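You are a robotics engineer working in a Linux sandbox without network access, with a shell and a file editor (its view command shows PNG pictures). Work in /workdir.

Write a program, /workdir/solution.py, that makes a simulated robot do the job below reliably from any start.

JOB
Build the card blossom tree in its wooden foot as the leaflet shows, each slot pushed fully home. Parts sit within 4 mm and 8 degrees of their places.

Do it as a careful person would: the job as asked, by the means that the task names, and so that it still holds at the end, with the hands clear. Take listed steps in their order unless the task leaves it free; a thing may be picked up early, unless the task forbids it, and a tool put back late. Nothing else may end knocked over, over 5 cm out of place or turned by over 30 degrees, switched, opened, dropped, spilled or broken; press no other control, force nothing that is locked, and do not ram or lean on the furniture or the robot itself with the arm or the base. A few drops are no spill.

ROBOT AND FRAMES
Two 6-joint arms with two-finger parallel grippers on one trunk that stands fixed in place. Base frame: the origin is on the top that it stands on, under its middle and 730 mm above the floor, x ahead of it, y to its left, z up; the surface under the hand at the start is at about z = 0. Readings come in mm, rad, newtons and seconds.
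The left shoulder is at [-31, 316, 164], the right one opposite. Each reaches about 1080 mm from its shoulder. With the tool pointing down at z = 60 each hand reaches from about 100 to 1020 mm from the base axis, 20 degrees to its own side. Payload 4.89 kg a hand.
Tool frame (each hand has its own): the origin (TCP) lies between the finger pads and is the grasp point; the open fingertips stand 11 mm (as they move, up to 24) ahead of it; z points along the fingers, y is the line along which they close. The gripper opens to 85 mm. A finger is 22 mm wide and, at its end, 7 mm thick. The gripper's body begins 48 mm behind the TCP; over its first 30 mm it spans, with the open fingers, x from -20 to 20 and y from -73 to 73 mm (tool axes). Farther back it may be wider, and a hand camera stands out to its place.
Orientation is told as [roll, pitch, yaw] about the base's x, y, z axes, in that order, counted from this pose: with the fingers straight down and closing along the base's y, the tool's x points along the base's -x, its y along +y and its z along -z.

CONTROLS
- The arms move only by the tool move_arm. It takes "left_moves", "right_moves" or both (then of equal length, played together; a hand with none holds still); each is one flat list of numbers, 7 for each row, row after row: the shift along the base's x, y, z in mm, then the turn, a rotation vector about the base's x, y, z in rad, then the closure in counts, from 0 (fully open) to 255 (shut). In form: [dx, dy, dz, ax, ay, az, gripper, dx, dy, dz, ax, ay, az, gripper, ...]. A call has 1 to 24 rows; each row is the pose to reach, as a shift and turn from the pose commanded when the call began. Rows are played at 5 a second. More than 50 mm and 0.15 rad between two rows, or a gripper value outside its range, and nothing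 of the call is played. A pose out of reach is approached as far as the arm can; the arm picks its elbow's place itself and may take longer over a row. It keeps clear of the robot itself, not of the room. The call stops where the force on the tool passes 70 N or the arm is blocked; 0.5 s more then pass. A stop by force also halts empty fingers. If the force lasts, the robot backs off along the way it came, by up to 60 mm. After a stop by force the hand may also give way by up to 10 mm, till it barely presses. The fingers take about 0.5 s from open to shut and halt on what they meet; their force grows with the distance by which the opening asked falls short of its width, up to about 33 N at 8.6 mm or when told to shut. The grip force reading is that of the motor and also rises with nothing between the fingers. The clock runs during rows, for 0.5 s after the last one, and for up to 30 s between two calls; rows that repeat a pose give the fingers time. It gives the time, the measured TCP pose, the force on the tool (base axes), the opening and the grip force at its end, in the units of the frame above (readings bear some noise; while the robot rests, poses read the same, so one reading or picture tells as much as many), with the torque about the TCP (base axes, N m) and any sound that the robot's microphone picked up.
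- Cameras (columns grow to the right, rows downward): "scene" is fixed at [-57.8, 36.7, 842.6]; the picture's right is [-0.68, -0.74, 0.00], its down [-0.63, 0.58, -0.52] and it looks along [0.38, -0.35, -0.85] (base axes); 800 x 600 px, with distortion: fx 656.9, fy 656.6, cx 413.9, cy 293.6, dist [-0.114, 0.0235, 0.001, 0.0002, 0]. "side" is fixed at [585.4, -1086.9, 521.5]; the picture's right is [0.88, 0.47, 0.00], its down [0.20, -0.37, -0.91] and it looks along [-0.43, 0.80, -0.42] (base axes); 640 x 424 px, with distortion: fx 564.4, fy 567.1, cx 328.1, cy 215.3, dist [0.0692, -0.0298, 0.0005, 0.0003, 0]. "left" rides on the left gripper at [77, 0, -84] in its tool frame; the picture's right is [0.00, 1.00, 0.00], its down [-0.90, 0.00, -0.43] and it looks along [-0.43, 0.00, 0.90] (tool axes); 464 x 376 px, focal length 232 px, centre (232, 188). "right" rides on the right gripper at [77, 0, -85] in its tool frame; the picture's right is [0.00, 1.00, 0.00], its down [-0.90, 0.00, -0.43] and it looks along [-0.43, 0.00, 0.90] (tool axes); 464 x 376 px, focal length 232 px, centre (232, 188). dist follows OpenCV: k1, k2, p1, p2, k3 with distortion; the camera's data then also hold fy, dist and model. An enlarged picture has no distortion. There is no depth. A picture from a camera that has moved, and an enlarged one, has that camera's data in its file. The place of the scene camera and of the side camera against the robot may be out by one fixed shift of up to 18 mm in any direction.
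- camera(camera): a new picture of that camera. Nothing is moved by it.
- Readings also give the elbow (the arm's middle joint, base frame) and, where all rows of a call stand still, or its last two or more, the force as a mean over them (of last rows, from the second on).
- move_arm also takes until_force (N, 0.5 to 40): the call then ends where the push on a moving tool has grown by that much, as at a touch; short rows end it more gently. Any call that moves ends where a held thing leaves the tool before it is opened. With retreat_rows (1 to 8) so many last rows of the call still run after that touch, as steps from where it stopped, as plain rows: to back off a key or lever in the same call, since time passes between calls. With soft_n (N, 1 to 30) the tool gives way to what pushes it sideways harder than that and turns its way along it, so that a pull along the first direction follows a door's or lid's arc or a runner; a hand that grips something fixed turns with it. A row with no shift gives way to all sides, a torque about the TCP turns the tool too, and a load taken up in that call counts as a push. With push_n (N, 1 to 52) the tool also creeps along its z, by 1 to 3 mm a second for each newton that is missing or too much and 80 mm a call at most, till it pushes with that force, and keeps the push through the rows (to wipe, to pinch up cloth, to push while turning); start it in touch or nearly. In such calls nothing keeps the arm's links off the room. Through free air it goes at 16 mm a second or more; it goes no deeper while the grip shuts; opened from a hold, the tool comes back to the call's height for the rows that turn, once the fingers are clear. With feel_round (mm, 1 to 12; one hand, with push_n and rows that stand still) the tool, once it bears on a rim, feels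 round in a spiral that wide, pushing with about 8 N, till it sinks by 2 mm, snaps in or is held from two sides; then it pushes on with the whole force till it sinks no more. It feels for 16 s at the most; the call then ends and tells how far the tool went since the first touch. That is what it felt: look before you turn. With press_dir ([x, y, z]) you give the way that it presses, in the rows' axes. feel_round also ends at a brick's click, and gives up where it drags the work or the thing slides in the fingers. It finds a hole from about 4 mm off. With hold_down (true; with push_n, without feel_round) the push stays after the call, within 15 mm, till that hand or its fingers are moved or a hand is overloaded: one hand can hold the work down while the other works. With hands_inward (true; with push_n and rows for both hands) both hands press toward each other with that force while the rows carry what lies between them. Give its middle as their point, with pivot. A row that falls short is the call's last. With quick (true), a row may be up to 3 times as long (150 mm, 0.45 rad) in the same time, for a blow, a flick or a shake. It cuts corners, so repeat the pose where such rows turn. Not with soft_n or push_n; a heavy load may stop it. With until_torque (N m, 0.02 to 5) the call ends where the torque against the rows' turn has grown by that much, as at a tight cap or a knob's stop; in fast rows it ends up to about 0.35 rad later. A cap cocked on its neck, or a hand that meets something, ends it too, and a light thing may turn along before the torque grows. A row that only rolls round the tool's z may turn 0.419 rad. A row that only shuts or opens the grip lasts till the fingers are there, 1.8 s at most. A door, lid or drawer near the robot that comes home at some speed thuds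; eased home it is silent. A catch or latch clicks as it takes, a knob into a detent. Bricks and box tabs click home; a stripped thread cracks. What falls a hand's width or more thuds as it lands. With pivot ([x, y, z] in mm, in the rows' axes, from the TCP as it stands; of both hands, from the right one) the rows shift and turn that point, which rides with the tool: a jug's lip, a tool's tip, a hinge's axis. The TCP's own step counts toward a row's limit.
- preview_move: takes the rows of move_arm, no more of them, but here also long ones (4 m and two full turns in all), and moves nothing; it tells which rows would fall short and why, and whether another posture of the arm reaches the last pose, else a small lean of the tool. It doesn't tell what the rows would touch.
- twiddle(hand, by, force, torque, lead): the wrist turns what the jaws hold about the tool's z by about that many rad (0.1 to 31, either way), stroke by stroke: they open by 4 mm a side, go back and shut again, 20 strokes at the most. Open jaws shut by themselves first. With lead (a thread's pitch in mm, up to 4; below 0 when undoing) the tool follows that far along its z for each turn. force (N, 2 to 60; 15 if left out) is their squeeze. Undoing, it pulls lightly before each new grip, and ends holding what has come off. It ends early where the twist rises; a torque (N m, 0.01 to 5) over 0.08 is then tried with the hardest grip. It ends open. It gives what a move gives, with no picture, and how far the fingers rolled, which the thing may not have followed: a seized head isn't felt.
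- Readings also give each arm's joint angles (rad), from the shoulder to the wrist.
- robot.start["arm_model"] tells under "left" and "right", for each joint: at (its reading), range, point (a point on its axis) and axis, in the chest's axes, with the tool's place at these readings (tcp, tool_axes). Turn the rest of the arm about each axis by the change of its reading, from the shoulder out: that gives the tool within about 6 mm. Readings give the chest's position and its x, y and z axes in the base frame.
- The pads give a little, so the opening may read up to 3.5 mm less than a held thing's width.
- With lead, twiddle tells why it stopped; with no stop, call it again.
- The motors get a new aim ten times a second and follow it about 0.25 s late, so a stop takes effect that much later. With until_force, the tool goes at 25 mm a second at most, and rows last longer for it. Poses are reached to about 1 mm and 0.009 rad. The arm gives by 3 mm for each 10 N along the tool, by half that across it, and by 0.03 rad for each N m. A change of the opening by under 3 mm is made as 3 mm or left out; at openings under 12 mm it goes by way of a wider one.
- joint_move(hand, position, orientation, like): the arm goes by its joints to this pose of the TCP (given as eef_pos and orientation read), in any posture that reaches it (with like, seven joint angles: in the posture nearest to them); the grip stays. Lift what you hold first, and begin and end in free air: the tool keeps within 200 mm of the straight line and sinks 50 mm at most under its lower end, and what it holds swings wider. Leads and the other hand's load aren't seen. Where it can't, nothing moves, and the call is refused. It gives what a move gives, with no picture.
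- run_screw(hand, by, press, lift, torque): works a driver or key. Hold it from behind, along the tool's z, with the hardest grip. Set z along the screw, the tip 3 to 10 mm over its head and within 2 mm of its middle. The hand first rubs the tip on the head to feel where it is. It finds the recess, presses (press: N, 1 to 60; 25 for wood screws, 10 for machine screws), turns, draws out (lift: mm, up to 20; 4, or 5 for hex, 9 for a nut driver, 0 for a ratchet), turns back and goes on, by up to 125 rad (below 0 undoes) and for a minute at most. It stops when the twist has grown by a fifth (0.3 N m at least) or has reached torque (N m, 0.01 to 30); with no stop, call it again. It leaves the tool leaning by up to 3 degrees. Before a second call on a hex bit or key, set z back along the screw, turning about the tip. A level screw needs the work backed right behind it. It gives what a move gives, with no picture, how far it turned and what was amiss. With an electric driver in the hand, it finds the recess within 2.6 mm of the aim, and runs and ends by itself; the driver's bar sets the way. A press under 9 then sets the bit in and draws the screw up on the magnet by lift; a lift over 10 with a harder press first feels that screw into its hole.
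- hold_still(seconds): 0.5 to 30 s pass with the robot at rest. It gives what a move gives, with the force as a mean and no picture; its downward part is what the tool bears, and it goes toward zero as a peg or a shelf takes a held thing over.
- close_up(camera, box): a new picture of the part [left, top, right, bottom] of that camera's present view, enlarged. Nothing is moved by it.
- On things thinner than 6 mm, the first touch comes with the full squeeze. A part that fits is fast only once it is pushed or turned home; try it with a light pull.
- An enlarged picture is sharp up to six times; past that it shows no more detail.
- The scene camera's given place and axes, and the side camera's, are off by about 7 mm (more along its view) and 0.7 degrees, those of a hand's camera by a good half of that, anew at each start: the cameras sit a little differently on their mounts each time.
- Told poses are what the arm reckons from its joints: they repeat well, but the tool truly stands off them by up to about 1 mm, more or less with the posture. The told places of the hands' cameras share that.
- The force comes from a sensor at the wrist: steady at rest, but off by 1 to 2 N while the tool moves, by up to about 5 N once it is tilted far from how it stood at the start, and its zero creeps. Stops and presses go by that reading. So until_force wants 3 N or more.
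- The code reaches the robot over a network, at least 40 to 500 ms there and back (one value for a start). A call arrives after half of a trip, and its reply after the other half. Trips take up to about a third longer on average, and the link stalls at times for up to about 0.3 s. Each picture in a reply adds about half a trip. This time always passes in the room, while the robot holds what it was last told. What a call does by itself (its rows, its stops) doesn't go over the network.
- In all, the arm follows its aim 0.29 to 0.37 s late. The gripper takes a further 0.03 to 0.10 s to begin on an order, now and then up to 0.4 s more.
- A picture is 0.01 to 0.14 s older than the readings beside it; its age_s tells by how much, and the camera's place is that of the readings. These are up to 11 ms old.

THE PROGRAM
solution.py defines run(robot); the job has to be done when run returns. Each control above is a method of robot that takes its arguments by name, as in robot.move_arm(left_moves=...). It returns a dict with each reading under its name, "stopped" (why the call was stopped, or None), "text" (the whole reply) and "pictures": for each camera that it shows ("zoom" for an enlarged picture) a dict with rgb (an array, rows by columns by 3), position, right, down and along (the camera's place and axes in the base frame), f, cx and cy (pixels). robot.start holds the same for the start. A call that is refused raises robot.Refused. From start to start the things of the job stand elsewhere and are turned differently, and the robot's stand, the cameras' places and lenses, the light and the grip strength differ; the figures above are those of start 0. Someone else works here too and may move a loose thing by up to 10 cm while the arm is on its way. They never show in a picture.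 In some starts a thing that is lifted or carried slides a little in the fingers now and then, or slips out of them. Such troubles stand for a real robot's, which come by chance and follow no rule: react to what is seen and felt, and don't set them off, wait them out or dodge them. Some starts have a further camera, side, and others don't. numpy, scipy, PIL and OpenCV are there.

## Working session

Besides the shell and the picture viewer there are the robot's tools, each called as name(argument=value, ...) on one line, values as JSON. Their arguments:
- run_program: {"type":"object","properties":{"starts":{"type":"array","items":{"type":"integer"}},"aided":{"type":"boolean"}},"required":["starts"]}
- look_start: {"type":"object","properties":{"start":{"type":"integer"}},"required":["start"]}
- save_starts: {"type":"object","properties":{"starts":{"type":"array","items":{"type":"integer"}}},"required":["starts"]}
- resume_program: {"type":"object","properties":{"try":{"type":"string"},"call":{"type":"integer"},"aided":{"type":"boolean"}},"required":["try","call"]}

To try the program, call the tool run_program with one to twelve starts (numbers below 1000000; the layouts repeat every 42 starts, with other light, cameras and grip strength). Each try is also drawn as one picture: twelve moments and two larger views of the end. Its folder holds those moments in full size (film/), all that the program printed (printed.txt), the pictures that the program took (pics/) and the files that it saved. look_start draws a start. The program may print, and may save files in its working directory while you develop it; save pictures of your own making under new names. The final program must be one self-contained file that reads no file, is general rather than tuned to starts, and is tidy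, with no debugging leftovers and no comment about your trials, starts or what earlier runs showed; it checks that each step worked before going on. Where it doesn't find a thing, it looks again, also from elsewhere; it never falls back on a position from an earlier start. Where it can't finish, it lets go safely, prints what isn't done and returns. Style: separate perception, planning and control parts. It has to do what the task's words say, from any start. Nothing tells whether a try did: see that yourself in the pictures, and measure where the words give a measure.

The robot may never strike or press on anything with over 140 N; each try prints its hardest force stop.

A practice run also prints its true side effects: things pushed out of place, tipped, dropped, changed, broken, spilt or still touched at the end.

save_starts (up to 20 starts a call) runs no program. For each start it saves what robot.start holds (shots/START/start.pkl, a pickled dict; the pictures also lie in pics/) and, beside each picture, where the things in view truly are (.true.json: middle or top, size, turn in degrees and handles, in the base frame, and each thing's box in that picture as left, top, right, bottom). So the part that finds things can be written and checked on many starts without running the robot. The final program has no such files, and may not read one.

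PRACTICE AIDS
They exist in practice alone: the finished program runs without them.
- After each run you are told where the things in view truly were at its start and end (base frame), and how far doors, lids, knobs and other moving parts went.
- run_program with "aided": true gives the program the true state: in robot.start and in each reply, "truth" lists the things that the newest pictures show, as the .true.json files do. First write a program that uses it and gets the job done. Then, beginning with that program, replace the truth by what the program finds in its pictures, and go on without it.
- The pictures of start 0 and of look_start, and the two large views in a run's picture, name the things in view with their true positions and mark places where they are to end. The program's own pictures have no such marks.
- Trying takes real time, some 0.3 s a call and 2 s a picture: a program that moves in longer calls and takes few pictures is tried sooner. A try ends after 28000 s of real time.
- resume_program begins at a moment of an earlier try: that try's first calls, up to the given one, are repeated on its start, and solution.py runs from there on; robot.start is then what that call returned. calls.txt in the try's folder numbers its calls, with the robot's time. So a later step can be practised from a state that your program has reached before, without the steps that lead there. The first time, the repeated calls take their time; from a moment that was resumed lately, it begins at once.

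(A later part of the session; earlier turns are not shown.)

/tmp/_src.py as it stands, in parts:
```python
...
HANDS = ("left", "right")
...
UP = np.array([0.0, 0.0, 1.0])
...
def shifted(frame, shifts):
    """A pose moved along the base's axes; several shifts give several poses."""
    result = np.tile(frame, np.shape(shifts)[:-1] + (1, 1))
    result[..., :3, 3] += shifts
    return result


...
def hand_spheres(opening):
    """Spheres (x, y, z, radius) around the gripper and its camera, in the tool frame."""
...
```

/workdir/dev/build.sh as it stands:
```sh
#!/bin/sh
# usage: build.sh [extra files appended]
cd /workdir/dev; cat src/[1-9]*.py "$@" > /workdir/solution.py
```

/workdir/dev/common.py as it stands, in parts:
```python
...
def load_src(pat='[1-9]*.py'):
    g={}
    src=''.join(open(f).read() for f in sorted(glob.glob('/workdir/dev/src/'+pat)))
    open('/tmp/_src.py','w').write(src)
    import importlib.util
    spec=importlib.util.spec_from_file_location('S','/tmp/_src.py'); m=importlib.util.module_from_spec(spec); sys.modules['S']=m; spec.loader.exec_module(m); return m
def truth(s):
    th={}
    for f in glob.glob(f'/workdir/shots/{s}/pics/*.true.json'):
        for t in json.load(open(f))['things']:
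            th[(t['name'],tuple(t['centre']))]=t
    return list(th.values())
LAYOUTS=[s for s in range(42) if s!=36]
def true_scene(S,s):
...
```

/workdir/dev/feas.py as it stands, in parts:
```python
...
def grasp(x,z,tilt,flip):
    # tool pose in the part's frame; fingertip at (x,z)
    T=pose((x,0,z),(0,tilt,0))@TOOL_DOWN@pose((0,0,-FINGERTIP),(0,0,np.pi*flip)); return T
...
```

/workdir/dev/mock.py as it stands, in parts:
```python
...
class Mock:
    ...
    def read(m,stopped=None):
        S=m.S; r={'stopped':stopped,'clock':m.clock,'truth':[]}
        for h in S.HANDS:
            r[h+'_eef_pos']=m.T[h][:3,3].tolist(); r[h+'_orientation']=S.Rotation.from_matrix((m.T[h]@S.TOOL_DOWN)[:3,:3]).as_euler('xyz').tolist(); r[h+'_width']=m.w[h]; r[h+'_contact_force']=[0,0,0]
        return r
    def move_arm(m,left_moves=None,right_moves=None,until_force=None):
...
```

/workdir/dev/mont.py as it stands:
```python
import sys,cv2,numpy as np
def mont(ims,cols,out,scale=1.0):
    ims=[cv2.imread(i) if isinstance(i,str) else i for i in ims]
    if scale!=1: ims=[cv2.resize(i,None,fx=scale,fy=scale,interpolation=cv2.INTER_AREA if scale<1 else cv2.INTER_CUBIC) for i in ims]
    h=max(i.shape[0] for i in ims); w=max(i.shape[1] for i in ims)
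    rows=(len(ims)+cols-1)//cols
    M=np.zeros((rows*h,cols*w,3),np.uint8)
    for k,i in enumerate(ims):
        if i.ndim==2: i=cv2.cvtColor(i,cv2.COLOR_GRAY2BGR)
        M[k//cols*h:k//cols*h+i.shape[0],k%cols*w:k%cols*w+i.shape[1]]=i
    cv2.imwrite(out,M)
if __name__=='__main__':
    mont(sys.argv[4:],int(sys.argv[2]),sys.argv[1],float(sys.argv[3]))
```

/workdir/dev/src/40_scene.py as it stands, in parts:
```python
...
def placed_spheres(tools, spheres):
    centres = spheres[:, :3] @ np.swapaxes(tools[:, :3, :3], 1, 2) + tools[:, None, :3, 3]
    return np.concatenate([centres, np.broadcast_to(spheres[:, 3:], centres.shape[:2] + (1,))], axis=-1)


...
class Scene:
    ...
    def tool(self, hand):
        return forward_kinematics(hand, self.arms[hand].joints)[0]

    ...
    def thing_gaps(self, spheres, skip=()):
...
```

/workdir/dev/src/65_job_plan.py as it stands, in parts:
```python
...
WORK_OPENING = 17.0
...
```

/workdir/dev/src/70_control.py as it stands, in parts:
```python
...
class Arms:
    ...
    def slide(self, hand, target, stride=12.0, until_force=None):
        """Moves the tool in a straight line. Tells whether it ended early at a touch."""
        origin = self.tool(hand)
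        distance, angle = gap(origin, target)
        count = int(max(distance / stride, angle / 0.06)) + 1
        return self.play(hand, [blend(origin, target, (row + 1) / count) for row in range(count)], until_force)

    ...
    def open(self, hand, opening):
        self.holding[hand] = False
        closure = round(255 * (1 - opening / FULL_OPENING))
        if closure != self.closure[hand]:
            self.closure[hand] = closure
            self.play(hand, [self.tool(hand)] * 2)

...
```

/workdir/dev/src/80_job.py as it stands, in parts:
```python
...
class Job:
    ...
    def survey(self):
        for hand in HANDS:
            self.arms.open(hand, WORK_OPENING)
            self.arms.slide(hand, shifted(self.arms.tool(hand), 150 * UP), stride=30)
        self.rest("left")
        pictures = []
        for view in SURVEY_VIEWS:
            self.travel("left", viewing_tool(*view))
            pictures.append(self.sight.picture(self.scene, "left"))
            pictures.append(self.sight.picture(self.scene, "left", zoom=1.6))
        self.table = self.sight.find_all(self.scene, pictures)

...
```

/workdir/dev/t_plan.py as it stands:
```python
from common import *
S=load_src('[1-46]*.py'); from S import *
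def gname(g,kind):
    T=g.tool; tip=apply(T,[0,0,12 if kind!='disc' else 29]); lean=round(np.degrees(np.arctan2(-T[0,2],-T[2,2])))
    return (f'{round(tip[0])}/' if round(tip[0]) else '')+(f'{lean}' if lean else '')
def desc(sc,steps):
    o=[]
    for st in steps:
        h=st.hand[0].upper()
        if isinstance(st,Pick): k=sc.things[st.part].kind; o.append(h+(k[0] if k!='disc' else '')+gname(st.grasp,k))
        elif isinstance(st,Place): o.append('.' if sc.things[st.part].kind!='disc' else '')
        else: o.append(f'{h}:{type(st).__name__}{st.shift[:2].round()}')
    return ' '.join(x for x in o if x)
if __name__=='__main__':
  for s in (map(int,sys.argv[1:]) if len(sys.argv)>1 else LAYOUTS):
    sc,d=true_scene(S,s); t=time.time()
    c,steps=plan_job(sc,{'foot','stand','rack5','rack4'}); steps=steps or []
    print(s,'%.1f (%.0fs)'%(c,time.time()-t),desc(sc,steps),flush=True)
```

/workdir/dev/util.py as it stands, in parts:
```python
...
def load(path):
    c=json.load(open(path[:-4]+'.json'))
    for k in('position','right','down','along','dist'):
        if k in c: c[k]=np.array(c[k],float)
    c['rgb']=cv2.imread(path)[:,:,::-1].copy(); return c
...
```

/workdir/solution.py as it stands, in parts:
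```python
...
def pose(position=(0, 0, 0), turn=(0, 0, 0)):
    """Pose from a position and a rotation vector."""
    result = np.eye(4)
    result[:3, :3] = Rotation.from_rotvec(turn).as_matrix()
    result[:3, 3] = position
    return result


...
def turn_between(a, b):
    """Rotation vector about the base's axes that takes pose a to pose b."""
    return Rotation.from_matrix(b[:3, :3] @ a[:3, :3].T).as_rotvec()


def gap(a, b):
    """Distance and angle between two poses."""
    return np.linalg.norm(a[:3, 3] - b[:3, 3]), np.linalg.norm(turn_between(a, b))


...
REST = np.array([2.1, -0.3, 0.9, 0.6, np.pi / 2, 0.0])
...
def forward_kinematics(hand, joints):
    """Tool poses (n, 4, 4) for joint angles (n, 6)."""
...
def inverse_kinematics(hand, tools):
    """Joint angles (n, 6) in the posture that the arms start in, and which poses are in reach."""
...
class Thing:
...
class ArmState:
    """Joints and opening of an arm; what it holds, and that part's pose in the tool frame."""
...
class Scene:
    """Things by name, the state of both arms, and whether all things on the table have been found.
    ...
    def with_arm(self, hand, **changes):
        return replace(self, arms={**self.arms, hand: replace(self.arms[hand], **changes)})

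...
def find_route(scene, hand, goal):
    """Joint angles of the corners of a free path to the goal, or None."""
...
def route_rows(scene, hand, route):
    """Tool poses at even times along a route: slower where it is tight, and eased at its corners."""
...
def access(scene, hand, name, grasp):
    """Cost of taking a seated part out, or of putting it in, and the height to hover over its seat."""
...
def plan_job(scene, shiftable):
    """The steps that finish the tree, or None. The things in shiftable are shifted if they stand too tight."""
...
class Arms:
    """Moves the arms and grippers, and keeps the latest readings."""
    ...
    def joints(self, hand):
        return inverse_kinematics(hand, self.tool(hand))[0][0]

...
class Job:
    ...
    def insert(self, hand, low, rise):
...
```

run_program(starts=[11,2,31,27], aided=true)

```text
start 11: the program crashed; ended at 24 s after 10 calls; force stops 0; side effects: none; picture: runs/013_start11/film.png
truly, at the start (base frame, mm): tree foot middle [315.0, -150.0, 16.0], turned -93.0 degrees; short trunk card middle [380.0, -431.0, 93.0], turned -99.0 degrees; tall trunk card middle [450.0, -441.0, 113.0], turned -99.0 degrees; blossom disc middle [212.0, -2.0, 35.0], turned -91.0 degrees; blossom disc middle [250.0, -3.0, 35.0], turned -91.0 degrees; blossom disc middle [288.0, -4.0, 35.0], turned -91.0 degrees; blossom disc middle [326.0, -5.0, 35.0], turned -91.0 degrees; blossom disc middle [364.0, -5.0, 35.0], turned -91.0 degrees; blossom disc middle [293.0, 137.0, 35.0], turned -84.0 degrees; blossom disc middle [331.0, 141.0, 35.0], turned -84.0 degrees; blossom disc middle [369.0, 144.0, 35.0], turned -84.0 degrees; blossom disc middle [407.0, 148.0, 35.0], turned -84.0 degrees;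 leaflet middle [584.0, -52.0, 133.0], turned -96.0 degrees; trunk stand middle [413.0, -436.0, 15.0], turned -99.0 degrees; middle post middle [375.0, 243.0, 72.0], turned 90.0 degrees; leaflet middle [574.0, 483.0, 133.0], turned -90.0 degrees
truly, at the end (base frame, mm): tree foot middle [315.0, -150.0, 16.0], turned -93.0 degrees; short trunk card middle [380.0, -431.0, 93.0], turned -99.0 degrees; tall trunk card middle [450.0, -441.0, 113.0], turned -99.0 degrees; blossom disc middle [212.0, -2.0, 35.0], turned -91.0 degrees; blossom disc middle [250.0, -3.0, 35.0], turned -91.0 degrees; blossom disc middle [288.0, -4.0, 35.0], turned -91.0 degrees; blossom disc middle [326.0, -5.0, 35.0], turned -91.0 degrees; blossom disc middle [364.0, -5.0, 35.0], turned -91.0 degrees; blossom disc middle [293.0, 137.0, 35.0], turned -84.0 degrees; blossom disc middle [331.0, 141.0, 35.0], turned -84.0 degrees; blossom disc middle [369.0, 144.0, 35.0], turned -84.0 degrees; blossom disc middle [407.0, 148.0, 35.0], turned -84.0 degrees; blossom rack middle [288.0, -4.0, 12.0], turned -91.0 degrees; caddy knob middle [265.0, 233.0, 19.0], turned 90.0 degrees; blossom rack middle [350.0, 143.0, 12.0], turned -84.0 degrees; middle post middle [375.0, 243.0, 72.0], turned 90.0 degrees
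real 19 clock 23.4
Traceback (most recent call last):
  File "solution.py", line 1410, in run
    try: job.build()
         ~~~~~~~~~^^
  File "solution.py", line 1305, in build
    self.survey()
    ~~~~~~~~~~~^^
  File "solution.py", line 1182, in survey
    pictures.append(self.sight.picture(self.scene, "left"))
                    ~~~~~~~~~~~~~~~~~~^^^^^^^^^^^^^^^^^^^^
  File "solution.py", line 1350, in picture
    LOG.append(dict(hand=hand,root=root,zoom=zoom,truth=self.truth,clock=r['clock'],
                                                                         ~^^^^^^^^^
KeyError: 'clock'

start 2: the program crashed; ended at 29 s after 10 calls; force stops 0; side effects: none; picture: runs/013_start2/film.png
truly, at the start (base frame, mm): tree foot middle [205.0, -332.0, 16.0], turned -21.0 degrees; short trunk card middle [279.0, -546.0, 93.0], turned -90.0 degrees; tall trunk card middle [349.0, -545.0, 113.0], turned -90.0 degrees; blossom disc middle [74.0, -174.0, 35.0], turned -74.0 degrees; blossom disc middle [110.0, -164.0, 35.0], turned -74.0 degrees; blossom disc middle [147.0, -154.0, 35.0], turned -74.0 degrees; blossom disc middle [184.0, -143.0, 35.0], turned -74.0 degrees; blossom disc middle [220.0, -133.0, 35.0], turned -74.0 degrees; blossom disc middle [296.0, -92.0, 35.0], turned -78.0 degrees; blossom disc middle [333.0, -84.0, 35.0], turned -78.0 degrees; blossom disc middle [370.0, -76.0, 35.0], turned -78.0 degrees; blossom disc middle [407.0, -68.0, 35.0], turned -78.0 degrees; leaflet middle [508.0, -371.0, 133.0], turned -84.0 degrees; blossom rack middle [351.0, -80.0, 12.0], turned -78.0 degrees; middle post middle [325.0, 93.0, 72.0], turned 90.0 degrees; brass collar middle [320.0, 163.0, 8.0], turned 90.0 degrees
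truly, at the end (base frame, mm): tree foot middle [205.0, -332.0, 16.0], turned -21.0 degrees; short trunk card middle [279.0, -546.0, 93.0], turned -90.0 degrees; tall trunk card middle [349.0, -545.0, 113.0], turned -90.0 degrees; blossom disc middle [74.0, -174.0, 35.0], turned -74.0 degrees; blossom disc middle [110.0, -164.0, 35.0], turned -74.0 degrees; blossom disc middle [147.0, -154.0, 35.0], turned -74.0 degrees; blossom disc middle [184.0, -143.0, 35.0], turned -74.0 degrees; blossom disc middle [220.0, -133.0, 35.0], turned -74.0 degrees; blossom disc middle [296.0, -92.0, 35.0], turned -78.0 degrees; blossom disc middle [333.0, -84.0, 35.0], turned -78.0 degrees; blossom disc middle [370.0, -76.0, 35.0], turned -78.0 degrees; blossom disc middle [407.0, -68.0, 35.0], turned -78.0 degrees; middle post middle [325.0, 93.0, 72.0], turned 90.0 degrees; caddy knob middle [215.0, 83.0, 19.0], turned 90.0 degrees; disc roll middle [240.0, 157.0, 24.0], turned 90.0 degrees; disc roll middle [155.0, 157.0, 24.0], turned 90.0 degrees
real 23 clock 28.1
Traceback (most recent call last):
  File "solution.py", line 1410, in run
    try: job.build()
         ~~~~~~~~~^^
  File "solution.py", line 1305, in build
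    self.survey()
    ~~~~~~~~~~~^^
  File "solution.py", line 1182, in survey
    pictures.append(self.sight.picture(self.scene, "left"))
                    ~~~~~~~~~~~~~~~~~~^^^^^^^^^^^^^^^^^^^^
  File "solution.py", line 1350, in picture
    LOG.append(dict(hand=hand,root=root,zoom=zoom,truth=self.truth,clock=r['clock'],
                                                                         ~^^^^^^^^^
KeyError: 'clock'

start 31: the program crashed; ended at 29 s after 10 calls; force stops 0; side effects: none; picture: runs/013_start31/film.png
truly, at the start (base frame, mm): tree foot middle [232.0, -357.0, 16.0], turned -2.0 degrees; short trunk card middle [179.0, -591.0, 93.0], turned -58.0 degrees; tall trunk card middle [239.0, -554.0, 113.0], turned -58.0 degrees; blossom disc middle [137.0, -226.0, 35.0], turned -75.0 degrees; blossom disc middle [173.0, -216.0, 35.0], turned -75.0 degrees; blossom disc middle [210.0, -206.0, 35.0], turned -75.0 degrees; blossom disc middle [247.0, -196.0, 35.0], turned -75.0 degrees; blossom disc middle [283.0, -186.0, 35.0], turned -75.0 degrees; blossom disc middle [244.0, -81.0, 35.0], turned -72.0 degrees; blossom disc middle [280.0, -70.0, 35.0], turned -72.0 degrees; blossom disc middle [316.0, -58.0, 35.0], turned -72.0 degrees; blossom disc middle [353.0, -47.0, 35.0], turned -72.0 degrees; trunk stand middle [208.0, -573.0, 15.0], turned -58.0 degrees; leaflet middle [526.0, -345.0, 133.0], turned -83.0 degrees; middle post middle [325.0, 43.0, 72.0], turned 90.0 degrees; leaflet middle [524.0, 283.0, 133.0], turned -90.0 degrees
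truly, at the end (base frame, mm): tree foot middle [232.0, -357.0, 16.0], turned -2.0 degrees; short trunk card middle [179.0, -591.0, 93.0], turned -58.0 degrees; tall trunk card middle [239.0, -554.0, 113.0], turned -58.0 degrees; blossom disc middle [137.0, -226.0, 35.0], turned -75.0 degrees; blossom disc middle [173.0, -216.0, 35.0], turned -75.0 degrees; blossom disc middle [210.0, -206.0, 35.0], turned -75.0 degrees; blossom disc middle [247.0, -196.0, 35.0], turned -75.0 degrees; blossom disc middle [283.0, -186.0, 35.0], turned -75.0 degrees; blossom disc middle [244.0, -81.0, 35.0], turned -72.0 degrees; blossom disc middle [280.0, -70.0, 35.0], turned -72.0 degrees; blossom disc middle [316.0, -58.0, 35.0], turned -72.0 degrees; blossom disc middle [353.0, -47.0, 35.0], turned -72.0 degrees; middle post middle [325.0, 43.0, 72.0], turned 90.0 degrees; caddy knob middle [215.0, 33.0, 19.0], turned 90.0 degrees; disc roll middle [240.0, 107.0, 24.0], turned 90.0 degrees; disc roll middle [155.0, 107.0, 24.0], turned 90.0 degrees
real 23 clock 28.7
Traceback (most recent call last):
  File "solution.py", line 1410, in run
    try: job.build()
         ~~~~~~~~~^^
  File "solution.py", line 1305, in build
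    self.survey()
    ~~~~~~~~~~~^^
  File "solution.py", line 1182, in survey
    pictures.append(self.sight.picture(self.scene, "left"))
                    ~~~~~~~~~~~~~~~~~~^^^^^^^^^^^^^^^^^^^^
  File "solution.py", line 1350, in picture
    LOG.append(dict(hand=hand,root=root,zoom=zoom,truth=self.truth,clock=r['clock'],
                                                                         ~^^^^^^^^^
KeyError: 'clock'

start 27: the program crashed; ended at 2 s after 1 calls; force stops 0; side effects: tree leaflet is still touched; picture: runs/013_start27/film.png
truly, at the start (base frame, mm): tree foot middle [295.0, -215.0, 16.0], turned 156.0 degrees; short trunk card middle [241.0, -472.0, 93.0], turned -97.0 degrees; tall trunk card middle [311.0, -481.0, 113.0], turned -97.0 degrees; blossom disc middle [99.0, 18.0, 35.0], turned -98.0 degrees; blossom disc middle [136.0, 12.0, 35.0], turned -98.0 degrees; blossom disc middle [174.0, 7.0, 35.0], turned -98.0 degrees; blossom disc middle [212.0, 1.0, 35.0], turned -98.0 degrees; blossom disc middle [249.0, -5.0, 35.0], turned -98.0 degrees; blossom disc middle [252.0, 147.0, 35.0], turned -84.0 degrees; blossom disc middle [290.0, 151.0, 35.0], turned -84.0 degrees; blossom disc middle [327.0, 155.0, 35.0], turned -84.0 degrees; blossom disc middle [365.0, 159.0, 35.0], turned -84.0 degrees; leaflet middle [564.0, -57.0, 133.0], turned -98.0 degrees; middle post middle [375.0, 243.0, 72.0], turned 90.0 degrees; trunk stand middle [275.0, -476.0, 15.0], turned -97.0 degrees; blossom rack middle [309.0, 153.0, 12.0], turned -84.0 degrees
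truly, at the end (base frame, mm): tree foot middle [295.0, -215.0, 16.0], turned 156.0 degrees; short trunk card middle [241.0, -472.0, 93.0], turned -97.0 degrees; tall trunk card middle [311.0, -481.0, 113.0], turned -97.0 degrees; blossom disc middle [99.0, 18.0, 35.0], turned -98.0 degrees; blossom disc middle [136.0, 12.0, 35.0], turned -98.0 degrees; blossom disc middle [174.0, 7.0, 35.0], turned -98.0 degrees; blossom disc middle [212.0, 1.0, 35.0], turned -98.0 degrees; blossom disc middle [249.0, -5.0, 35.0], turned -98.0 degrees; blossom disc middle [252.0, 147.0, 35.0], turned -84.0 degrees; blossom disc middle [290.0, 151.0, 35.0], turned -84.0 degrees; blossom disc middle [327.0, 155.0, 35.0], turned -84.0 degrees; blossom disc middle [365.0, 159.0, 35.0], turned -84.0 degrees; leaflet middle [566.0, -56.0, 133.0], turned -98.0 degrees; middle post middle [375.0, 243.0, 72.0], turned 90.0 degrees; trunk stand middle [275.0, -476.0, 15.0], turned -97.0 degrees; blossom rack middle [309.0, 153.0, 12.0], turned -84.0 degrees
real 1 clock 2.1
Traceback (most recent call last):
  File "solution.py", line 1410, in run
    try: job.build()
         ~~~~~~~~~^^
  File "solution.py", line 1305, in build
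    self.survey()
    ~~~~~~~~~~~^^
  File "solution.py", line 1176, in survey
    self.arms.open(hand, WORK_OPENING)
    ~~~~~~~~~~~~~~^^^^^^^^^^^^^^^^^^^^
  File "solution.py", line 1116, in open
    self.play(hand, [self.tool(hand)] * 2)
    ~~~~~~~~~^^^^^^^^^^^^^^^^^^^^^^^^^^^^^
  File "solution.py", line 1090, in play
    raise Trouble(f"the {hand} arm was stopped: {stopped}")
<run_path>.Trouble: the left arm was stopped: stopped in row 2 (left hand): the held thing left the tool; the commanded pose is now the measured one
```

```bash
cd /workdir; python dev/mont.py /tmp/m.png 3 1 shots/27/pics/000_left.png shots/27/pics/000_side.png shots/27/pics/000_right.png; cd dev; python - <<'EOF'
from common import *
S=load_src('[1-4]*.py'); from S import *
o=[]
for s in LAYOUTS:
    sc,d=true_scene(S,s)
    for h in HANDS:
        T=sc.tool(h); g=sc.thing_gaps(placed_spheres(T[None],hand_spheres(85))).min()
        if g<20: o.append((s,h[0],T[:3,3].round().tolist(),round(g)))
print(o)
print(sorted({(t['name'],t['centre'][0],t['size'][2]) for s in LAYOUTS for t in truth(s) if t['name'] in('middle post',)}))
EOF
```

```text
[(22, 'r', [653.0, -282.0, 264.0], -9), (27, 'l', [640.0, 96.0, 278.0], 2)]
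[('middle post', 325.0, 143.0), ('middle post', 375.0, 143.0)]
```

View /tmp/m.png

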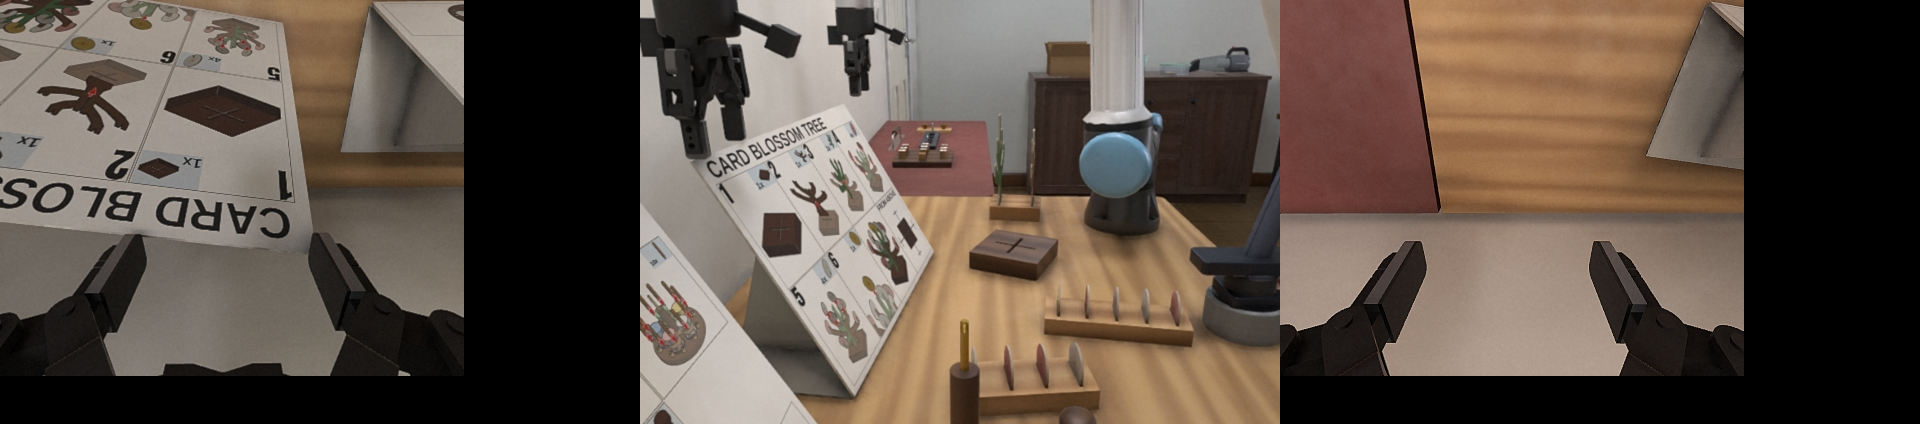

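```bash
cd /workdir/dev; python - <<'EOF'
p='src/80_job.py'; s=open(p).read()
s=s.replace('''            self.arms.open(hand, WORK_OPENING)
            self.arms.slide(hand, shifted(self.arms.tool(hand), 150 * UP), stride=30)
''','''            self.arms.slide(hand, shifted(self.arms.tool(hand), 150 * UP), stride=30)
            self.arms.open(hand, WORK_OPENING)
''')
open(p,'w').write(s)
p='src/40_scene.py'; s=open(p).read()
s=s.replace("330 - x","300 - x")
open(p,'w').write(s)
p='stub_aided.py'; s=open(p).read()
s=s.replace(",clock=r['clock']","")
open(p,'w').write(s)
EOF
./build.sh stub_aided.py; python mock.py 27
```

```text
27 calls 163 pics 44 clock 460 real 25 inserts 11 [] ['calibrate left 6', 'calibrate right 5']
```

run_program(starts=[11,31], aided=true)

```text
start 11: the program ran to its end; ended at 573 s after 319 calls; force stops 0; side effects: none; picture: runs/014_start11/film.png
truly, at the start (base frame, mm): tree foot middle [315.0, -150.0, 16.0], turned -93.0 degrees; short trunk card middle [380.0, -431.0, 93.0], turned -99.0 degrees; tall trunk card middle [450.0, -441.0, 113.0], turned -99.0 degrees; blossom disc middle [212.0, -2.0, 35.0], turned -91.0 degrees; blossom disc middle [250.0, -3.0, 35.0], turned -91.0 degrees; blossom disc middle [288.0, -4.0, 35.0], turned -91.0 degrees; blossom disc middle [326.0, -5.0, 35.0], turned -91.0 degrees; blossom disc middle [364.0, -5.0, 35.0], turned -91.0 degrees; blossom disc middle [293.0, 137.0, 35.0], turned -84.0 degrees; blossom disc middle [331.0, 141.0, 35.0], turned -84.0 degrees; blossom disc middle [369.0, 144.0, 35.0], turned -84.0 degrees; blossom disc middle [407.0, 148.0, 35.0], turned -84.0 degrees; leaflet middle [584.0, -52.0, 133.0], turned -96.0 degrees; trunk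 stand middle [413.0, -436.0, 15.0], turned -99.0 degrees; middle post middle [375.0, 243.0, 72.0], turned 90.0 degrees; leaflet middle [574.0, 483.0, 133.0], turned -90.0 degrees
truly, at the end (base frame, mm): tree foot middle [315.0, -150.0, 16.0], turned -93.0 degrees; short trunk card middle [315.0, -150.0, 95.0], turned -93.0 degrees; tall trunk card middle [315.0, -150.0, 115.0], turned -3.0 degrees; blossom disc middle [309.0, -254.0, 137.0], turned -3.0 degrees; blossom disc middle [312.0, -205.0, 177.0], turned -3.0 degrees; blossom disc middle [318.0, -95.0, 177.0], turned -3.0 degrees; blossom disc middle [210.0, -144.0, 137.0], turned 87.0 degrees; blossom disc middle [314.0, -150.0, 217.0], turned -93.0 degrees; blossom disc middle [260.0, -147.0, 177.0], turned 86.0 degrees; blossom disc middle [419.0, -155.0, 137.0], turned -93.0 degrees; blossom disc middle [321.0, -45.0, 137.0], turned 177.0 degrees; blossom disc middle [369.0, -153.0, 177.0], turned -93.0 degrees
calibrate right 5
calibrate left 6
110s l Pick short; 128s l Place short   insert True -0.4 [ 0.1 -0.1  1.3]
142s r Pick tall; 174s r Place tall   insert True 0.5 [0.6 0.5 0.6]
199s l Pick rack5.0; LOST at [212.   -1.7 108.7] [('short', [315.0, -150.0, 95.0], -93.0, 0), ('tall ', [314.0, -150.0, 115.0], -3.0, 0), ('bloss', [211.0, -3.0, 35.0], -91.0, 0), ('bloss', [249.0, -3.0, 35.0], -91.0, 0), ('bloss', [287.0, -4.0, 35.0], -91.0, 0), ('bloss', [325.0, -5.0, 35.0], -91.0, 0), ('bloss', [363.0, -5.0, 35.0], -91.0, 0), ('bloss', [293.0, 137.0, 35.0], -84.0, 0), ('bloss', [331.0, 141.0, 35.0], -84.0, 0), ('bloss', [369.0, 144.0, 35.0], -84.0, 0), ('bloss', [407.0, 148.0, 35.0], -84.0, 0)]
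trouble: the part slipped out of the left hand
225s l Pick rack5.0; 240s l Place rack5.0   insert False -0.3 [-0.2 -1.4  3.2]
258s l Pick rack4.2; 275s l Place rack4.2   insert False -0.7 [0.7 1.3 3.1]
292s l Pick rack4.1; 310s l Place rack4.1   insert False -0.1 [2.7 0.5 4.1]
324s l Pick rack5.3; 340s l Place rack5.3   insert True -0.0 [ 0.1 -0.1  1.5]
361s l Pick rack5.1; 383s l Place rack5.1   insert False 0.1 [-0.4 -1.7  3.8]
401s l Pick rack5.2; 420s l Place rack5.2   insert True -0.3 [ 0.1 -0.3  1.7]
444s l Pick rack4.3; 461s l Place rack4.3   insert True 1.1 [0.4 0.1 1.2]
476s l Pick rack4.0; 490s l Place rack4.0   insert True 0.9 [-1.   0.3 -0.1]
510s l Pick rack5.4; 533s l Place rack5.4   insert False 0.4 [-0.5 -1.6  4.5]
real 743 clock 572.5

start 31: the program crashed; ended at 230 s after 89 calls; force stops 0; side effects: none; picture: runs/014_start31/film.png
truly, at the start (base frame, mm): tree foot middle [232.0, -357.0, 16.0], turned -2.0 degrees; short trunk card middle [179.0, -591.0, 93.0], turned -58.0 degrees; tall trunk card middle [239.0, -554.0, 113.0], turned -58.0 degrees; blossom disc middle [137.0, -226.0, 35.0], turned -75.0 degrees; blossom disc middle [173.0, -216.0, 35.0], turned -75.0 degrees; blossom disc middle [210.0, -206.0, 35.0], turned -75.0 degrees; blossom disc middle [247.0, -196.0, 35.0], turned -75.0 degrees; blossom disc middle [283.0, -186.0, 35.0], turned -75.0 degrees; blossom disc middle [244.0, -81.0, 35.0], turned -72.0 degrees; blossom disc middle [280.0, -70.0, 35.0], turned -72.0 degrees; blossom disc middle [316.0, -58.0, 35.0], turned -72.0 degrees; blossom disc middle [353.0, -47.0, 35.0], turned -72.0 degrees; trunk stand middle [208.0, -573.0, 15.0], turned -58.0 degrees; leaflet middle [526.0, -345.0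, 133.0], turned -83.0 degrees; middle post middle [325.0, 43.0, 72.0], turned 90.0 degrees; leaflet middle [524.0, 283.0, 133.0], turned -90.0 degrees
truly, at the end (base frame, mm): tree foot middle [233.0, -327.0, 16.0], turned -2.0 degrees; short trunk card middle [210.0, -572.0, 93.0], turned -58.0 degrees; tall trunk card middle [268.0, -536.0, 113.0], turned -58.0 degrees; blossom disc middle [137.0, -226.0, 35.0], turned -75.0 degrees; blossom disc middle [173.0, -216.0, 35.0], turned -75.0 degrees; blossom disc middle [210.0, -206.0, 35.0], turned -75.0 degrees; blossom disc middle [247.0, -196.0, 35.0], turned -75.0 degrees; blossom disc middle [283.0, -186.0, 35.0], turned -75.0 degrees; blossom disc middle [244.0, -81.0, 35.0], turned -72.0 degrees; blossom disc middle [280.0, -70.0, 35.0], turned -72.0 degrees; blossom disc middle [316.0, -58.0, 35.0], turned -72.0 degrees; blossom disc middle [353.0, -47.0, 35.0], turned -72.0 degrees; trunk stand middle [240.0, -554.0, 15.0], turned -58.0 degrees; leaflet middle [526.0, -345.0, 133.0], turned -83.0 degrees; blossom rack middle [210.0, -206.0, 12.0], turned -75.0 degrees
calibrate right 5
calibrate left 6
141s l PushFoot 
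163s r Drag tall
206s l Pick tall; trouble: the left arm fell short of its aim
real 192 clock 229.7
Traceback (most recent call last):
  File "solution.py", line 1315, in build
    self.perform(step)
    ~~~~~~~~~~~~^^^^^^
  File "solution.py", line 1404, in perform
    try: _perform(self,step)
         ~~~~~~~~^^^^^^^^^^^
  File "solution.py", line 1292, in perform
    {Pick: self.pick, Place: self.place, PushFoot: self.push_foot, Drag: self.drag}[type(step)](step)
    ~~~~~~~~~~~~~~~~~~~~~~~~~~~~~~~~~~~~~~~~~~~~~~~~~~~~~~~~~~~~~~~~~~~~~~~~~~~~~~~~~~~~~~~~~~~^^^^^^
  File "solution.py", line 1232, in pick
    rise = self.take_hold(step.hand, step.part, step.grasp)
  File "solution.py", line 1220, in take_hold
    self.travel(hand, shifted(self.table.things[name].pose @ grasp.tool, rise * UP))
    ~~~~~~~~~~~^^^^^^^^^^^^^^^^^^^^^^^^^^^^^^^^^^^^^^^^^^^^^^^^^^^^^^^^^^^^^^^^^^^^^
  File "solution.py", line 1170, in travel
    self.go(hand, joints[0])
    ~~~~~~~^^^^^^^^^^^^^^^^^
  File "solution.py", line 1159, in go
    self.arms.play(hand, route_rows(self.scene, hand, route))
    ~~~~~~~~~~~~~~^^^^^^^^^^^^^^^^^^^^^^^^^^^^^^^^^^^^^^^^^^^
  File "solution.py", line 1093, in play
    raise Trouble(f"the {hand} arm fell short of its aim")
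<run_path>.Trouble: the left arm fell short of its aim

During handling of the above exception, another exception occurred:

Traceback (most recent call last):
  File "solution.py", line 1410, in run
    try: job.build()
         ~~~~~~~~~^^
  File "solution.py", line 1319, in build
    self.recover()
    ~~~~~~~~~~~~^^
  File "solution.py", line 1302, in recover
    self.arms.slide(hand, shifted(self.arms.tool(hand), 30 * UP))
    ~~~~~~~~~~~~~~~^^^^^^^^^^^^^^^^^^^^^^^^^^^^^^^^^^^^^^^^^^^^^^
  File "solution.py", line 1101, in slide
    return self.play(hand, [blend(origin, target, (row + 1) / count) for row in range(count)], until_force)
           ~~~~~~~~~^^^^^^^^^^^^^^^^^^^^^^^^^^^^^^^^^^^^^^^^^^^^^^^^^^^^^^^^^^^^^^^^^^^^^^^^^^^^^^^^^^^^^^^
  File "solution.py", line 1093, in play
    raise Trouble(f"the {hand} arm fell short of its aim")
<run_path>.Trouble: the left arm fell short of its aim
```

View /workdir/runs/014_start11/film.png

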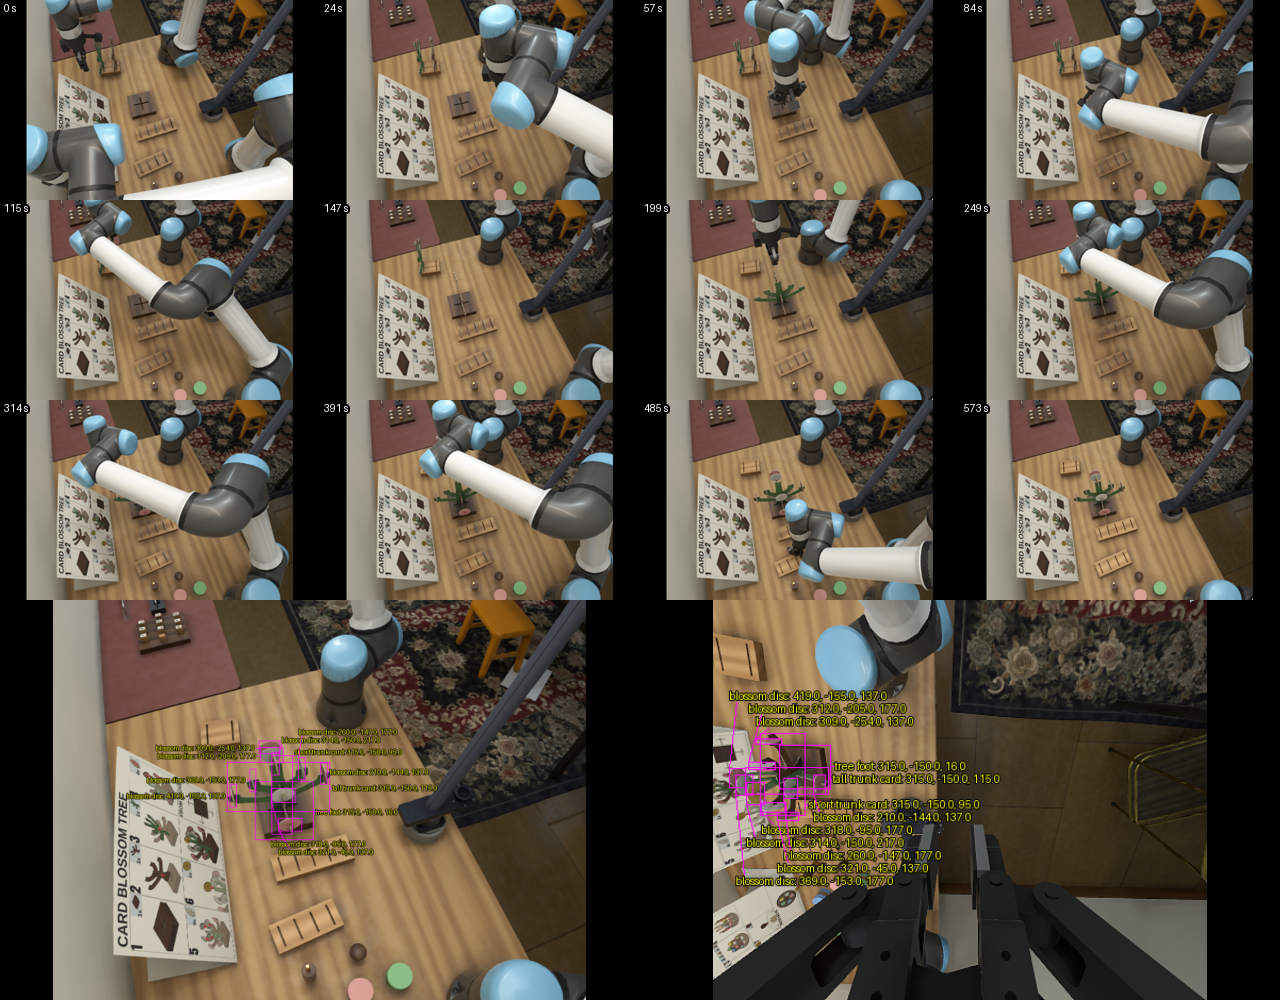

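```bash
cd /workdir; tail -5 runs/014_start31/calls.txt; ls runs/014_start31 runs/014_start31/film; python - <<'EOF'
import pickle
d=pickle.load(open('shots/11/start.pkl','rb')); print(d['arm_model']['left']['range'])
EOF
```

```text
85 216.8 s move_arm
86 221.9 s move_arm
87 226.8 s move_arm
88 228.4 s move_arm
89 229.7 s move_arm
runs/014_start31:
calls.txt
film
film.png
log.pkl
pics
printed.txt
solution.py

runs/014_start31/film:
00_0s.png
01_13s.png
02_37s.png
03_70s.png
04_87s.png
05_98s.png
06_120s.png
07_138s.png
08_157s.png
09_178s.png
10_208s.png
11_230s.png
[[-2.96706, 2.96706], [-1.65806, 1.95477], [0.0, 0.0], [0.03491, 2.86234], [-1.15192, 4.76475], [-2.96706, 2.96706], [-3.05433, 3.05433]]
```

```bash
cd /workdir/dev; cat > /tmp/exp.py <<'EOF'

def run(robot):
    A=Arms(robot); A.closure['left']=204
    print(robot.start['text'][:0],robot.start['stopped'],robot.start['left_joint angles'],A.joints('left').round(2))
    r=robot.hold_still(seconds=0.5); print([l for l in r['text'].split('\n') if not l.startswith(('left_','right_','chest'))])
    def prev(hand,qs):
        o=A.tool(hand); T=forward_kinematics(hand,qs)
        rows=[np.r_[t[:3,3]-o[:3,3],turn_between(o,t),204] for t in T]
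        r=robot.preview_move(**{hand+'_moves':np.ravel(rows).tolist()}); print(r['text'][:420].replace('\n',' | '))
    q=A.joints('left')
    def bend(b):
        p=q.copy(); p[2]=b; p[1]=q[1]+(q[2]-b)*0.48; p[3]=p[1]+p[2]-(q[1]+q[2]-q[3]); return p
    prev('left',[bend(b) for b in (0.8,0.7,0.6,0.55,0.5,0.45,0.4,0.35,0.3,0.25,0.2)])
EOF
cat src/[1-7]*.py /tmp/exp.py > ../solution.py
```

```text
(no output)
```

resume_program(try="014_start31", call=87)

```text
start 31: the program ran to its end; ended at 229 s after 2 calls; force stops 0; side effects: none; picture: runs/015_start31/film.png
truly, at the start (base frame, mm): tree foot middle [232.0, -357.0, 16.0], turned -2.0 degrees; short trunk card middle [179.0, -591.0, 93.0], turned -58.0 degrees; tall trunk card middle [239.0, -554.0, 113.0], turned -58.0 degrees; blossom disc middle [137.0, -226.0, 35.0], turned -75.0 degrees; blossom disc middle [173.0, -216.0, 35.0], turned -75.0 degrees; blossom disc middle [210.0, -206.0, 35.0], turned -75.0 degrees; blossom disc middle [247.0, -196.0, 35.0], turned -75.0 degrees; blossom disc middle [283.0, -186.0, 35.0], turned -75.0 degrees; blossom disc middle [244.0, -81.0, 35.0], turned -72.0 degrees; blossom disc middle [280.0, -70.0, 35.0], turned -72.0 degrees; blossom disc middle [316.0, -58.0, 35.0], turned -72.0 degrees; blossom disc middle [353.0, -47.0, 35.0], turned -72.0 degrees; trunk stand middle [208.0, -573.0, 15.0], turned -58.0 degrees; leaflet middle [526.0, -345.0, 133.0], turned -83.0 degrees; middle post middle [325.0, 43.0, 72.0], turned 90.0 degrees; leaflet middle [524.0, 283.0, 133.0], turned -90.0 degrees
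truly, at the end (base frame, mm): tree foot middle [233.0, -327.0, 16.0], turned -2.0 degrees; short trunk card middle [210.0, -572.0, 93.0], turned -58.0 degrees; tall trunk card middle [268.0, -536.0, 113.0], turned -58.0 degrees; blossom disc middle [137.0, -226.0, 35.0], turned -75.0 degrees; blossom disc middle [173.0, -216.0, 35.0], turned -75.0 degrees; blossom disc middle [210.0, -206.0, 35.0], turned -75.0 degrees; blossom disc middle [247.0, -196.0, 35.0], turned -75.0 degrees; blossom disc middle [283.0, -186.0, 35.0], turned -75.0 degrees; blossom disc middle [244.0, -81.0, 35.0], turned -72.0 degrees; blossom disc middle [280.0, -70.0, 35.0], turned -72.0 degrees; blossom disc middle [316.0, -58.0, 35.0], turned -72.0 degrees; blossom disc middle [353.0, -47.0, 35.0], turned -72.0 degrees; trunk stand middle [240.0, -554.0, 15.0], turned -58.0 degrees; leaflet middle [526.0, -345.0, 133.0], turned -83.0 degrees; blossom rack middle [210.0, -206.0, 12.0], turned -75.0 degrees
 None [1.25, 0.867, 0.0, 0.435, 1.733, 1.67, -2.934] [ 1.25  0.87  0.44  1.73  1.67 -2.93]
['clock: 228.2']
every row is in reach
```

```bash
cd /workdir/dev; cat >> common.py <<'EOF'
def log_scene(S,e):
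    return S.Scene({n:S.Thing(*t) for n,t in e['things'].items()},{h:S.ArmState(*a) for h,a in e['arms'].items()})
EOF
cat > /tmp/d.py <<'EOF'
import sys; sys.path.insert(0,'/workdir/dev')
from t_plan import *
L=pickle.load(open('/workdir/runs/014_start31/log.pkl','rb')); sc=log_scene(S,L[-1])
c,steps=plan_job(sc,set()); print(desc(sc,steps)); st=steps[0]
r=access(sc,'left','tall',st.grasp)[1]; T=shifted(sc.things['tall'].pose@st.grasp.tool,r*UP); print(r,T[:3,3],inverse_kinematics('left',T)[0].round(2), forward_kinematics('left',[1.25,0.867,0.435,1.733,1.67,-2.934])[0][:3,3])
EOF
python /tmp/d.py
cat > /tmp/exp.py <<'EOF'

def run(robot):
    A=Arms(robot); A.closure['left']=204
    def go(q,n=4):
        o=A.tool('left'); T=forward_kinematics('left',np.linspace(A.joints('left'),q,n+1)[1:])
        rows=[np.r_[t[:3,3]-o[:3,3],turn_between(o,t),204] for t in T]
        r=A.reading=robot.move_arm(left_moves=np.ravel(rows).tolist()); print(np.round(q,2),r['left_joint angles'],np.round(gap(A.tool('left'),T[-1]),3),[l[:200] for l in r['text'].split('\n') if not l.startswith(('left_','right_','chest'))])
    q=A.joints('left')
    def bend(b,q5):
        p=q.copy(); p[2]=b; p[1]=q[1]+(q[2]-b)*0.48-0.05; p[3]=p[1]+p[2]-(q[1]+q[2]-q[3]); p[5]=q5; return p
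    go(bend(0.6,-2.6),6)
    for b in (0.5,0.42,0.35,0.28,0.22): go(bend(b,-2.6))
    go(bend(0.6,-2.6),6)
    for q5 in (-2.8,-2.9,-2.95,-3.0): go(bend(0.6,q5))
EOF
cat src/[1-7]*.py /tmp/exp.py > ../solution.py
```

```text
Lt-30 Rs15 . . L L L15 L-15 L L15 L-15 L-30 L-15
45.0 [ 268.74240826 -528.71494085  258.39230485] [[ 1.24  1.06  0.38  1.96  1.69 -2.94]] [ 237.29037257 -462.51877779  366.11872409]
```

resume_program(try="014_start31", call=87)

```text
start 31: the program ran to its end; ended at 247 s after 11 calls; force stops 0; side effects: none; picture: runs/016_start31/film.png
truly, at the start (base frame, mm): tree foot middle [232.0, -357.0, 16.0], turned -2.0 degrees; short trunk card middle [179.0, -591.0, 93.0], turned -58.0 degrees; tall trunk card middle [239.0, -554.0, 113.0], turned -58.0 degrees; blossom disc middle [137.0, -226.0, 35.0], turned -75.0 degrees; blossom disc middle [173.0, -216.0, 35.0], turned -75.0 degrees; blossom disc middle [210.0, -206.0, 35.0], turned -75.0 degrees; blossom disc middle [247.0, -196.0, 35.0], turned -75.0 degrees; blossom disc middle [283.0, -186.0, 35.0], turned -75.0 degrees; blossom disc middle [244.0, -81.0, 35.0], turned -72.0 degrees; blossom disc middle [280.0, -70.0, 35.0], turned -72.0 degrees; blossom disc middle [316.0, -58.0, 35.0], turned -72.0 degrees; blossom disc middle [353.0, -47.0, 35.0], turned -72.0 degrees; trunk stand middle [208.0, -573.0, 15.0], turned -58.0 degrees; leaflet middle [526.0, -345.0, 133.0], turned -83.0 degrees; middle post middle [325.0, 43.0, 72.0], turned 90.0 degrees; leaflet middle [524.0, 283.0, 133.0], turned -90.0 degrees
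truly, at the end (base frame, mm): tree foot middle [233.0, -327.0, 16.0], turned -2.0 degrees; short trunk card middle [210.0, -572.0, 93.0], turned -58.0 degrees; tall trunk card middle [268.0, -536.0, 113.0], turned -58.0 degrees; blossom disc middle [137.0, -226.0, 35.0], turned -75.0 degrees; blossom disc middle [173.0, -216.0, 35.0], turned -75.0 degrees; blossom disc middle [210.0, -206.0, 35.0], turned -75.0 degrees; blossom disc middle [247.0, -196.0, 35.0], turned -75.0 degrees; blossom disc middle [283.0, -186.0, 35.0], turned -75.0 degrees; blossom disc middle [244.0, -81.0, 35.0], turned -72.0 degrees; blossom disc middle [280.0, -70.0, 35.0], turned -72.0 degrees; blossom disc middle [316.0, -58.0, 35.0], turned -72.0 degrees; blossom disc middle [353.0, -47.0, 35.0], turned -72.0 degrees; trunk stand middle [240.0, -554.0, 15.0], turned -58.0 degrees; leaflet middle [526.0, -345.0, 133.0], turned -83.0 degrees; blossom rack middle [210.0, -206.0, 12.0], turned -75.0 degrees
[ 1.25  0.74  0.6   1.77  1.67 -2.6 ] [1.25, 0.735, 0.0, 0.606, 1.773, 1.672, -2.601] [0.396 0.002] ['clock: 229.0', "left joints allow a turn about the tool's z of: [0.349, -5.585]"]
[ 1.25  0.79  0.5   1.72  1.67 -2.6 ] [1.251, 0.784, 0.0, 0.504, 1.723, 1.672, -2.601] [0.628 0.002] ['clock: 230.7', "left joints allow a turn about the tool's z of: [0.349, -5.585]"]
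[ 1.25  0.82  0.42  1.68  1.67 -2.6 ] [1.25, 0.819, 0.0, 0.429, 1.682, 1.672, -2.601] [0.347 0.002] ['clock: 232.4', "left joints allow a turn about the tool's z of: [0.349, -5.585]"]
[ 1.25  0.86  0.35  1.64  1.67 -2.6 ] [1.25, 0.85, 0.0, 0.367, 1.651, 1.672, -2.601] [0.805 0.002] ['clock: 234.1', "left joints allow a turn about the tool's z of: [0.349, -5.585]"]
[ 1.25  0.89  0.28  1.6   1.67 -2.6 ] [1.25, 0.897, 0.0, 0.267, 1.595, 1.663, -2.599] [1.111 0.006] ['clock: 235.8', "left joints allow a turn about the tool's z of: [0.349, -5.585]"]
[ 1.25  0.92  0.22  1.57  1.67 -2.6 ] [1.251, 0.93, 0.0, 0.199, 1.555, 1.676, -2.601] [0.334 0.007] ['clock: 237.5', "left joints allow a turn about the tool's z of: [0.349, -5.585]"]
[ 1.25  0.74  0.6   1.77  1.67 -2.6 ] [1.25, 0.737, 0.0, 0.604, 1.773, 1.672, -2.601] [0.343 0.002] ['clock: 239.6', "left joints allow a turn about the tool's z of: [0.349, -5.585]"]
[ 1.25  0.74  0.6   1.77  1.67 -2.8 ] [1.251, 0.74, 0.0, 0.595, 1.763, 1.67, -2.793] [1.116 0.006] ['clock: 241.3', "left joints allow a turn about the tool's z of: [0.175, -5.76]"]
[ 1.25  0.74  0.6   1.77  1.67 -2.9 ] [1.25, 0.742, 0.0, 0.59, 1.761, 1.674, -2.899] [0.95  0.003] ['clock: 243.0', "left joints allow a turn about the tool's z of: [0.0, -5.934]"]
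[ 1.25  0.74  0.6   1.77  1.67 -2.95] [1.251, 0.733, 0.0, 0.609, 1.778, 1.672, -2.948] [0.457 0.005] ['clock: 244.7', "left joints allow a turn about the tool's z of: [0.0, -5.934]"]
[ 1.25  0.74  0.6   1.77  1.67 -3.  ] [1.25, 0.74, 0.0, 0.595, 1.765, 1.674, -3.002] [0.625 0.005] ['clock: 246.5', "left joints allow a turn about the tool's z of: [0.0, -5.934]"]
```

```bash
cd /workdir/dev; cat > /tmp/exp.py <<'EOF'

def run(robot):
    print([l[:400] for l in robot.start['text'].split('\n') if not l.startswith(('right_','chest'))])
EOF
cat src/[1-7]*.py /tmp/exp.py > ../solution.py; cat > /tmp/d.py <<'EOF'
import sys; sys.path.insert(0,'/workdir/dev')
from t_plan import *
L=pickle.load(open('/workdir/runs/014_start31/log.pkl','rb')); sc=log_scene(S,L[-1])
c,steps=plan_job(sc,set()); st=steps[0]
r=access(sc,'left','tall',st.grasp)[1]; T=shifted(sc.things['tall'].pose@st.grasp.tool,r*UP)
sc=sc.with_arm('right',joints=REST)
R=find_route(sc,'left',inverse_kinematics('left',T)[0][0]); print(R.round(2)); rows=route_rows(sc,'left',R); print(len(rows)); print(inverse_kinematics('left',rows)[0][[19,29,35,36,37,38,39]].round(2), rows[39][:3,3])
EOF
python /tmp/d.py
```

```text
[[ 2.1  -0.3   0.91  0.6   1.57 -0.43]
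 [ 1.24 -0.3   0.9   0.6   1.57 -2.94]
 [ 1.24  1.06  0.38  1.96  1.69 -2.94]]
45
[[ 1.24 -0.3   0.9   0.6   1.57 -2.94]
 [ 1.24  0.2   0.71  1.1   1.61 -2.94]
 [ 1.24  0.58  0.56  1.48  1.65 -2.94]
 [ 1.24  0.65  0.54  1.54  1.65 -2.94]
 [ 1.24  0.72  0.51  1.61  1.66 -2.94]
 [ 1.24  0.78  0.49  1.68  1.66 -2.94]
 [ 1.24  0.85  0.46  1.75  1.67 -2.94]] [ 240.54928014 -458.88618621  366.95732683]
```

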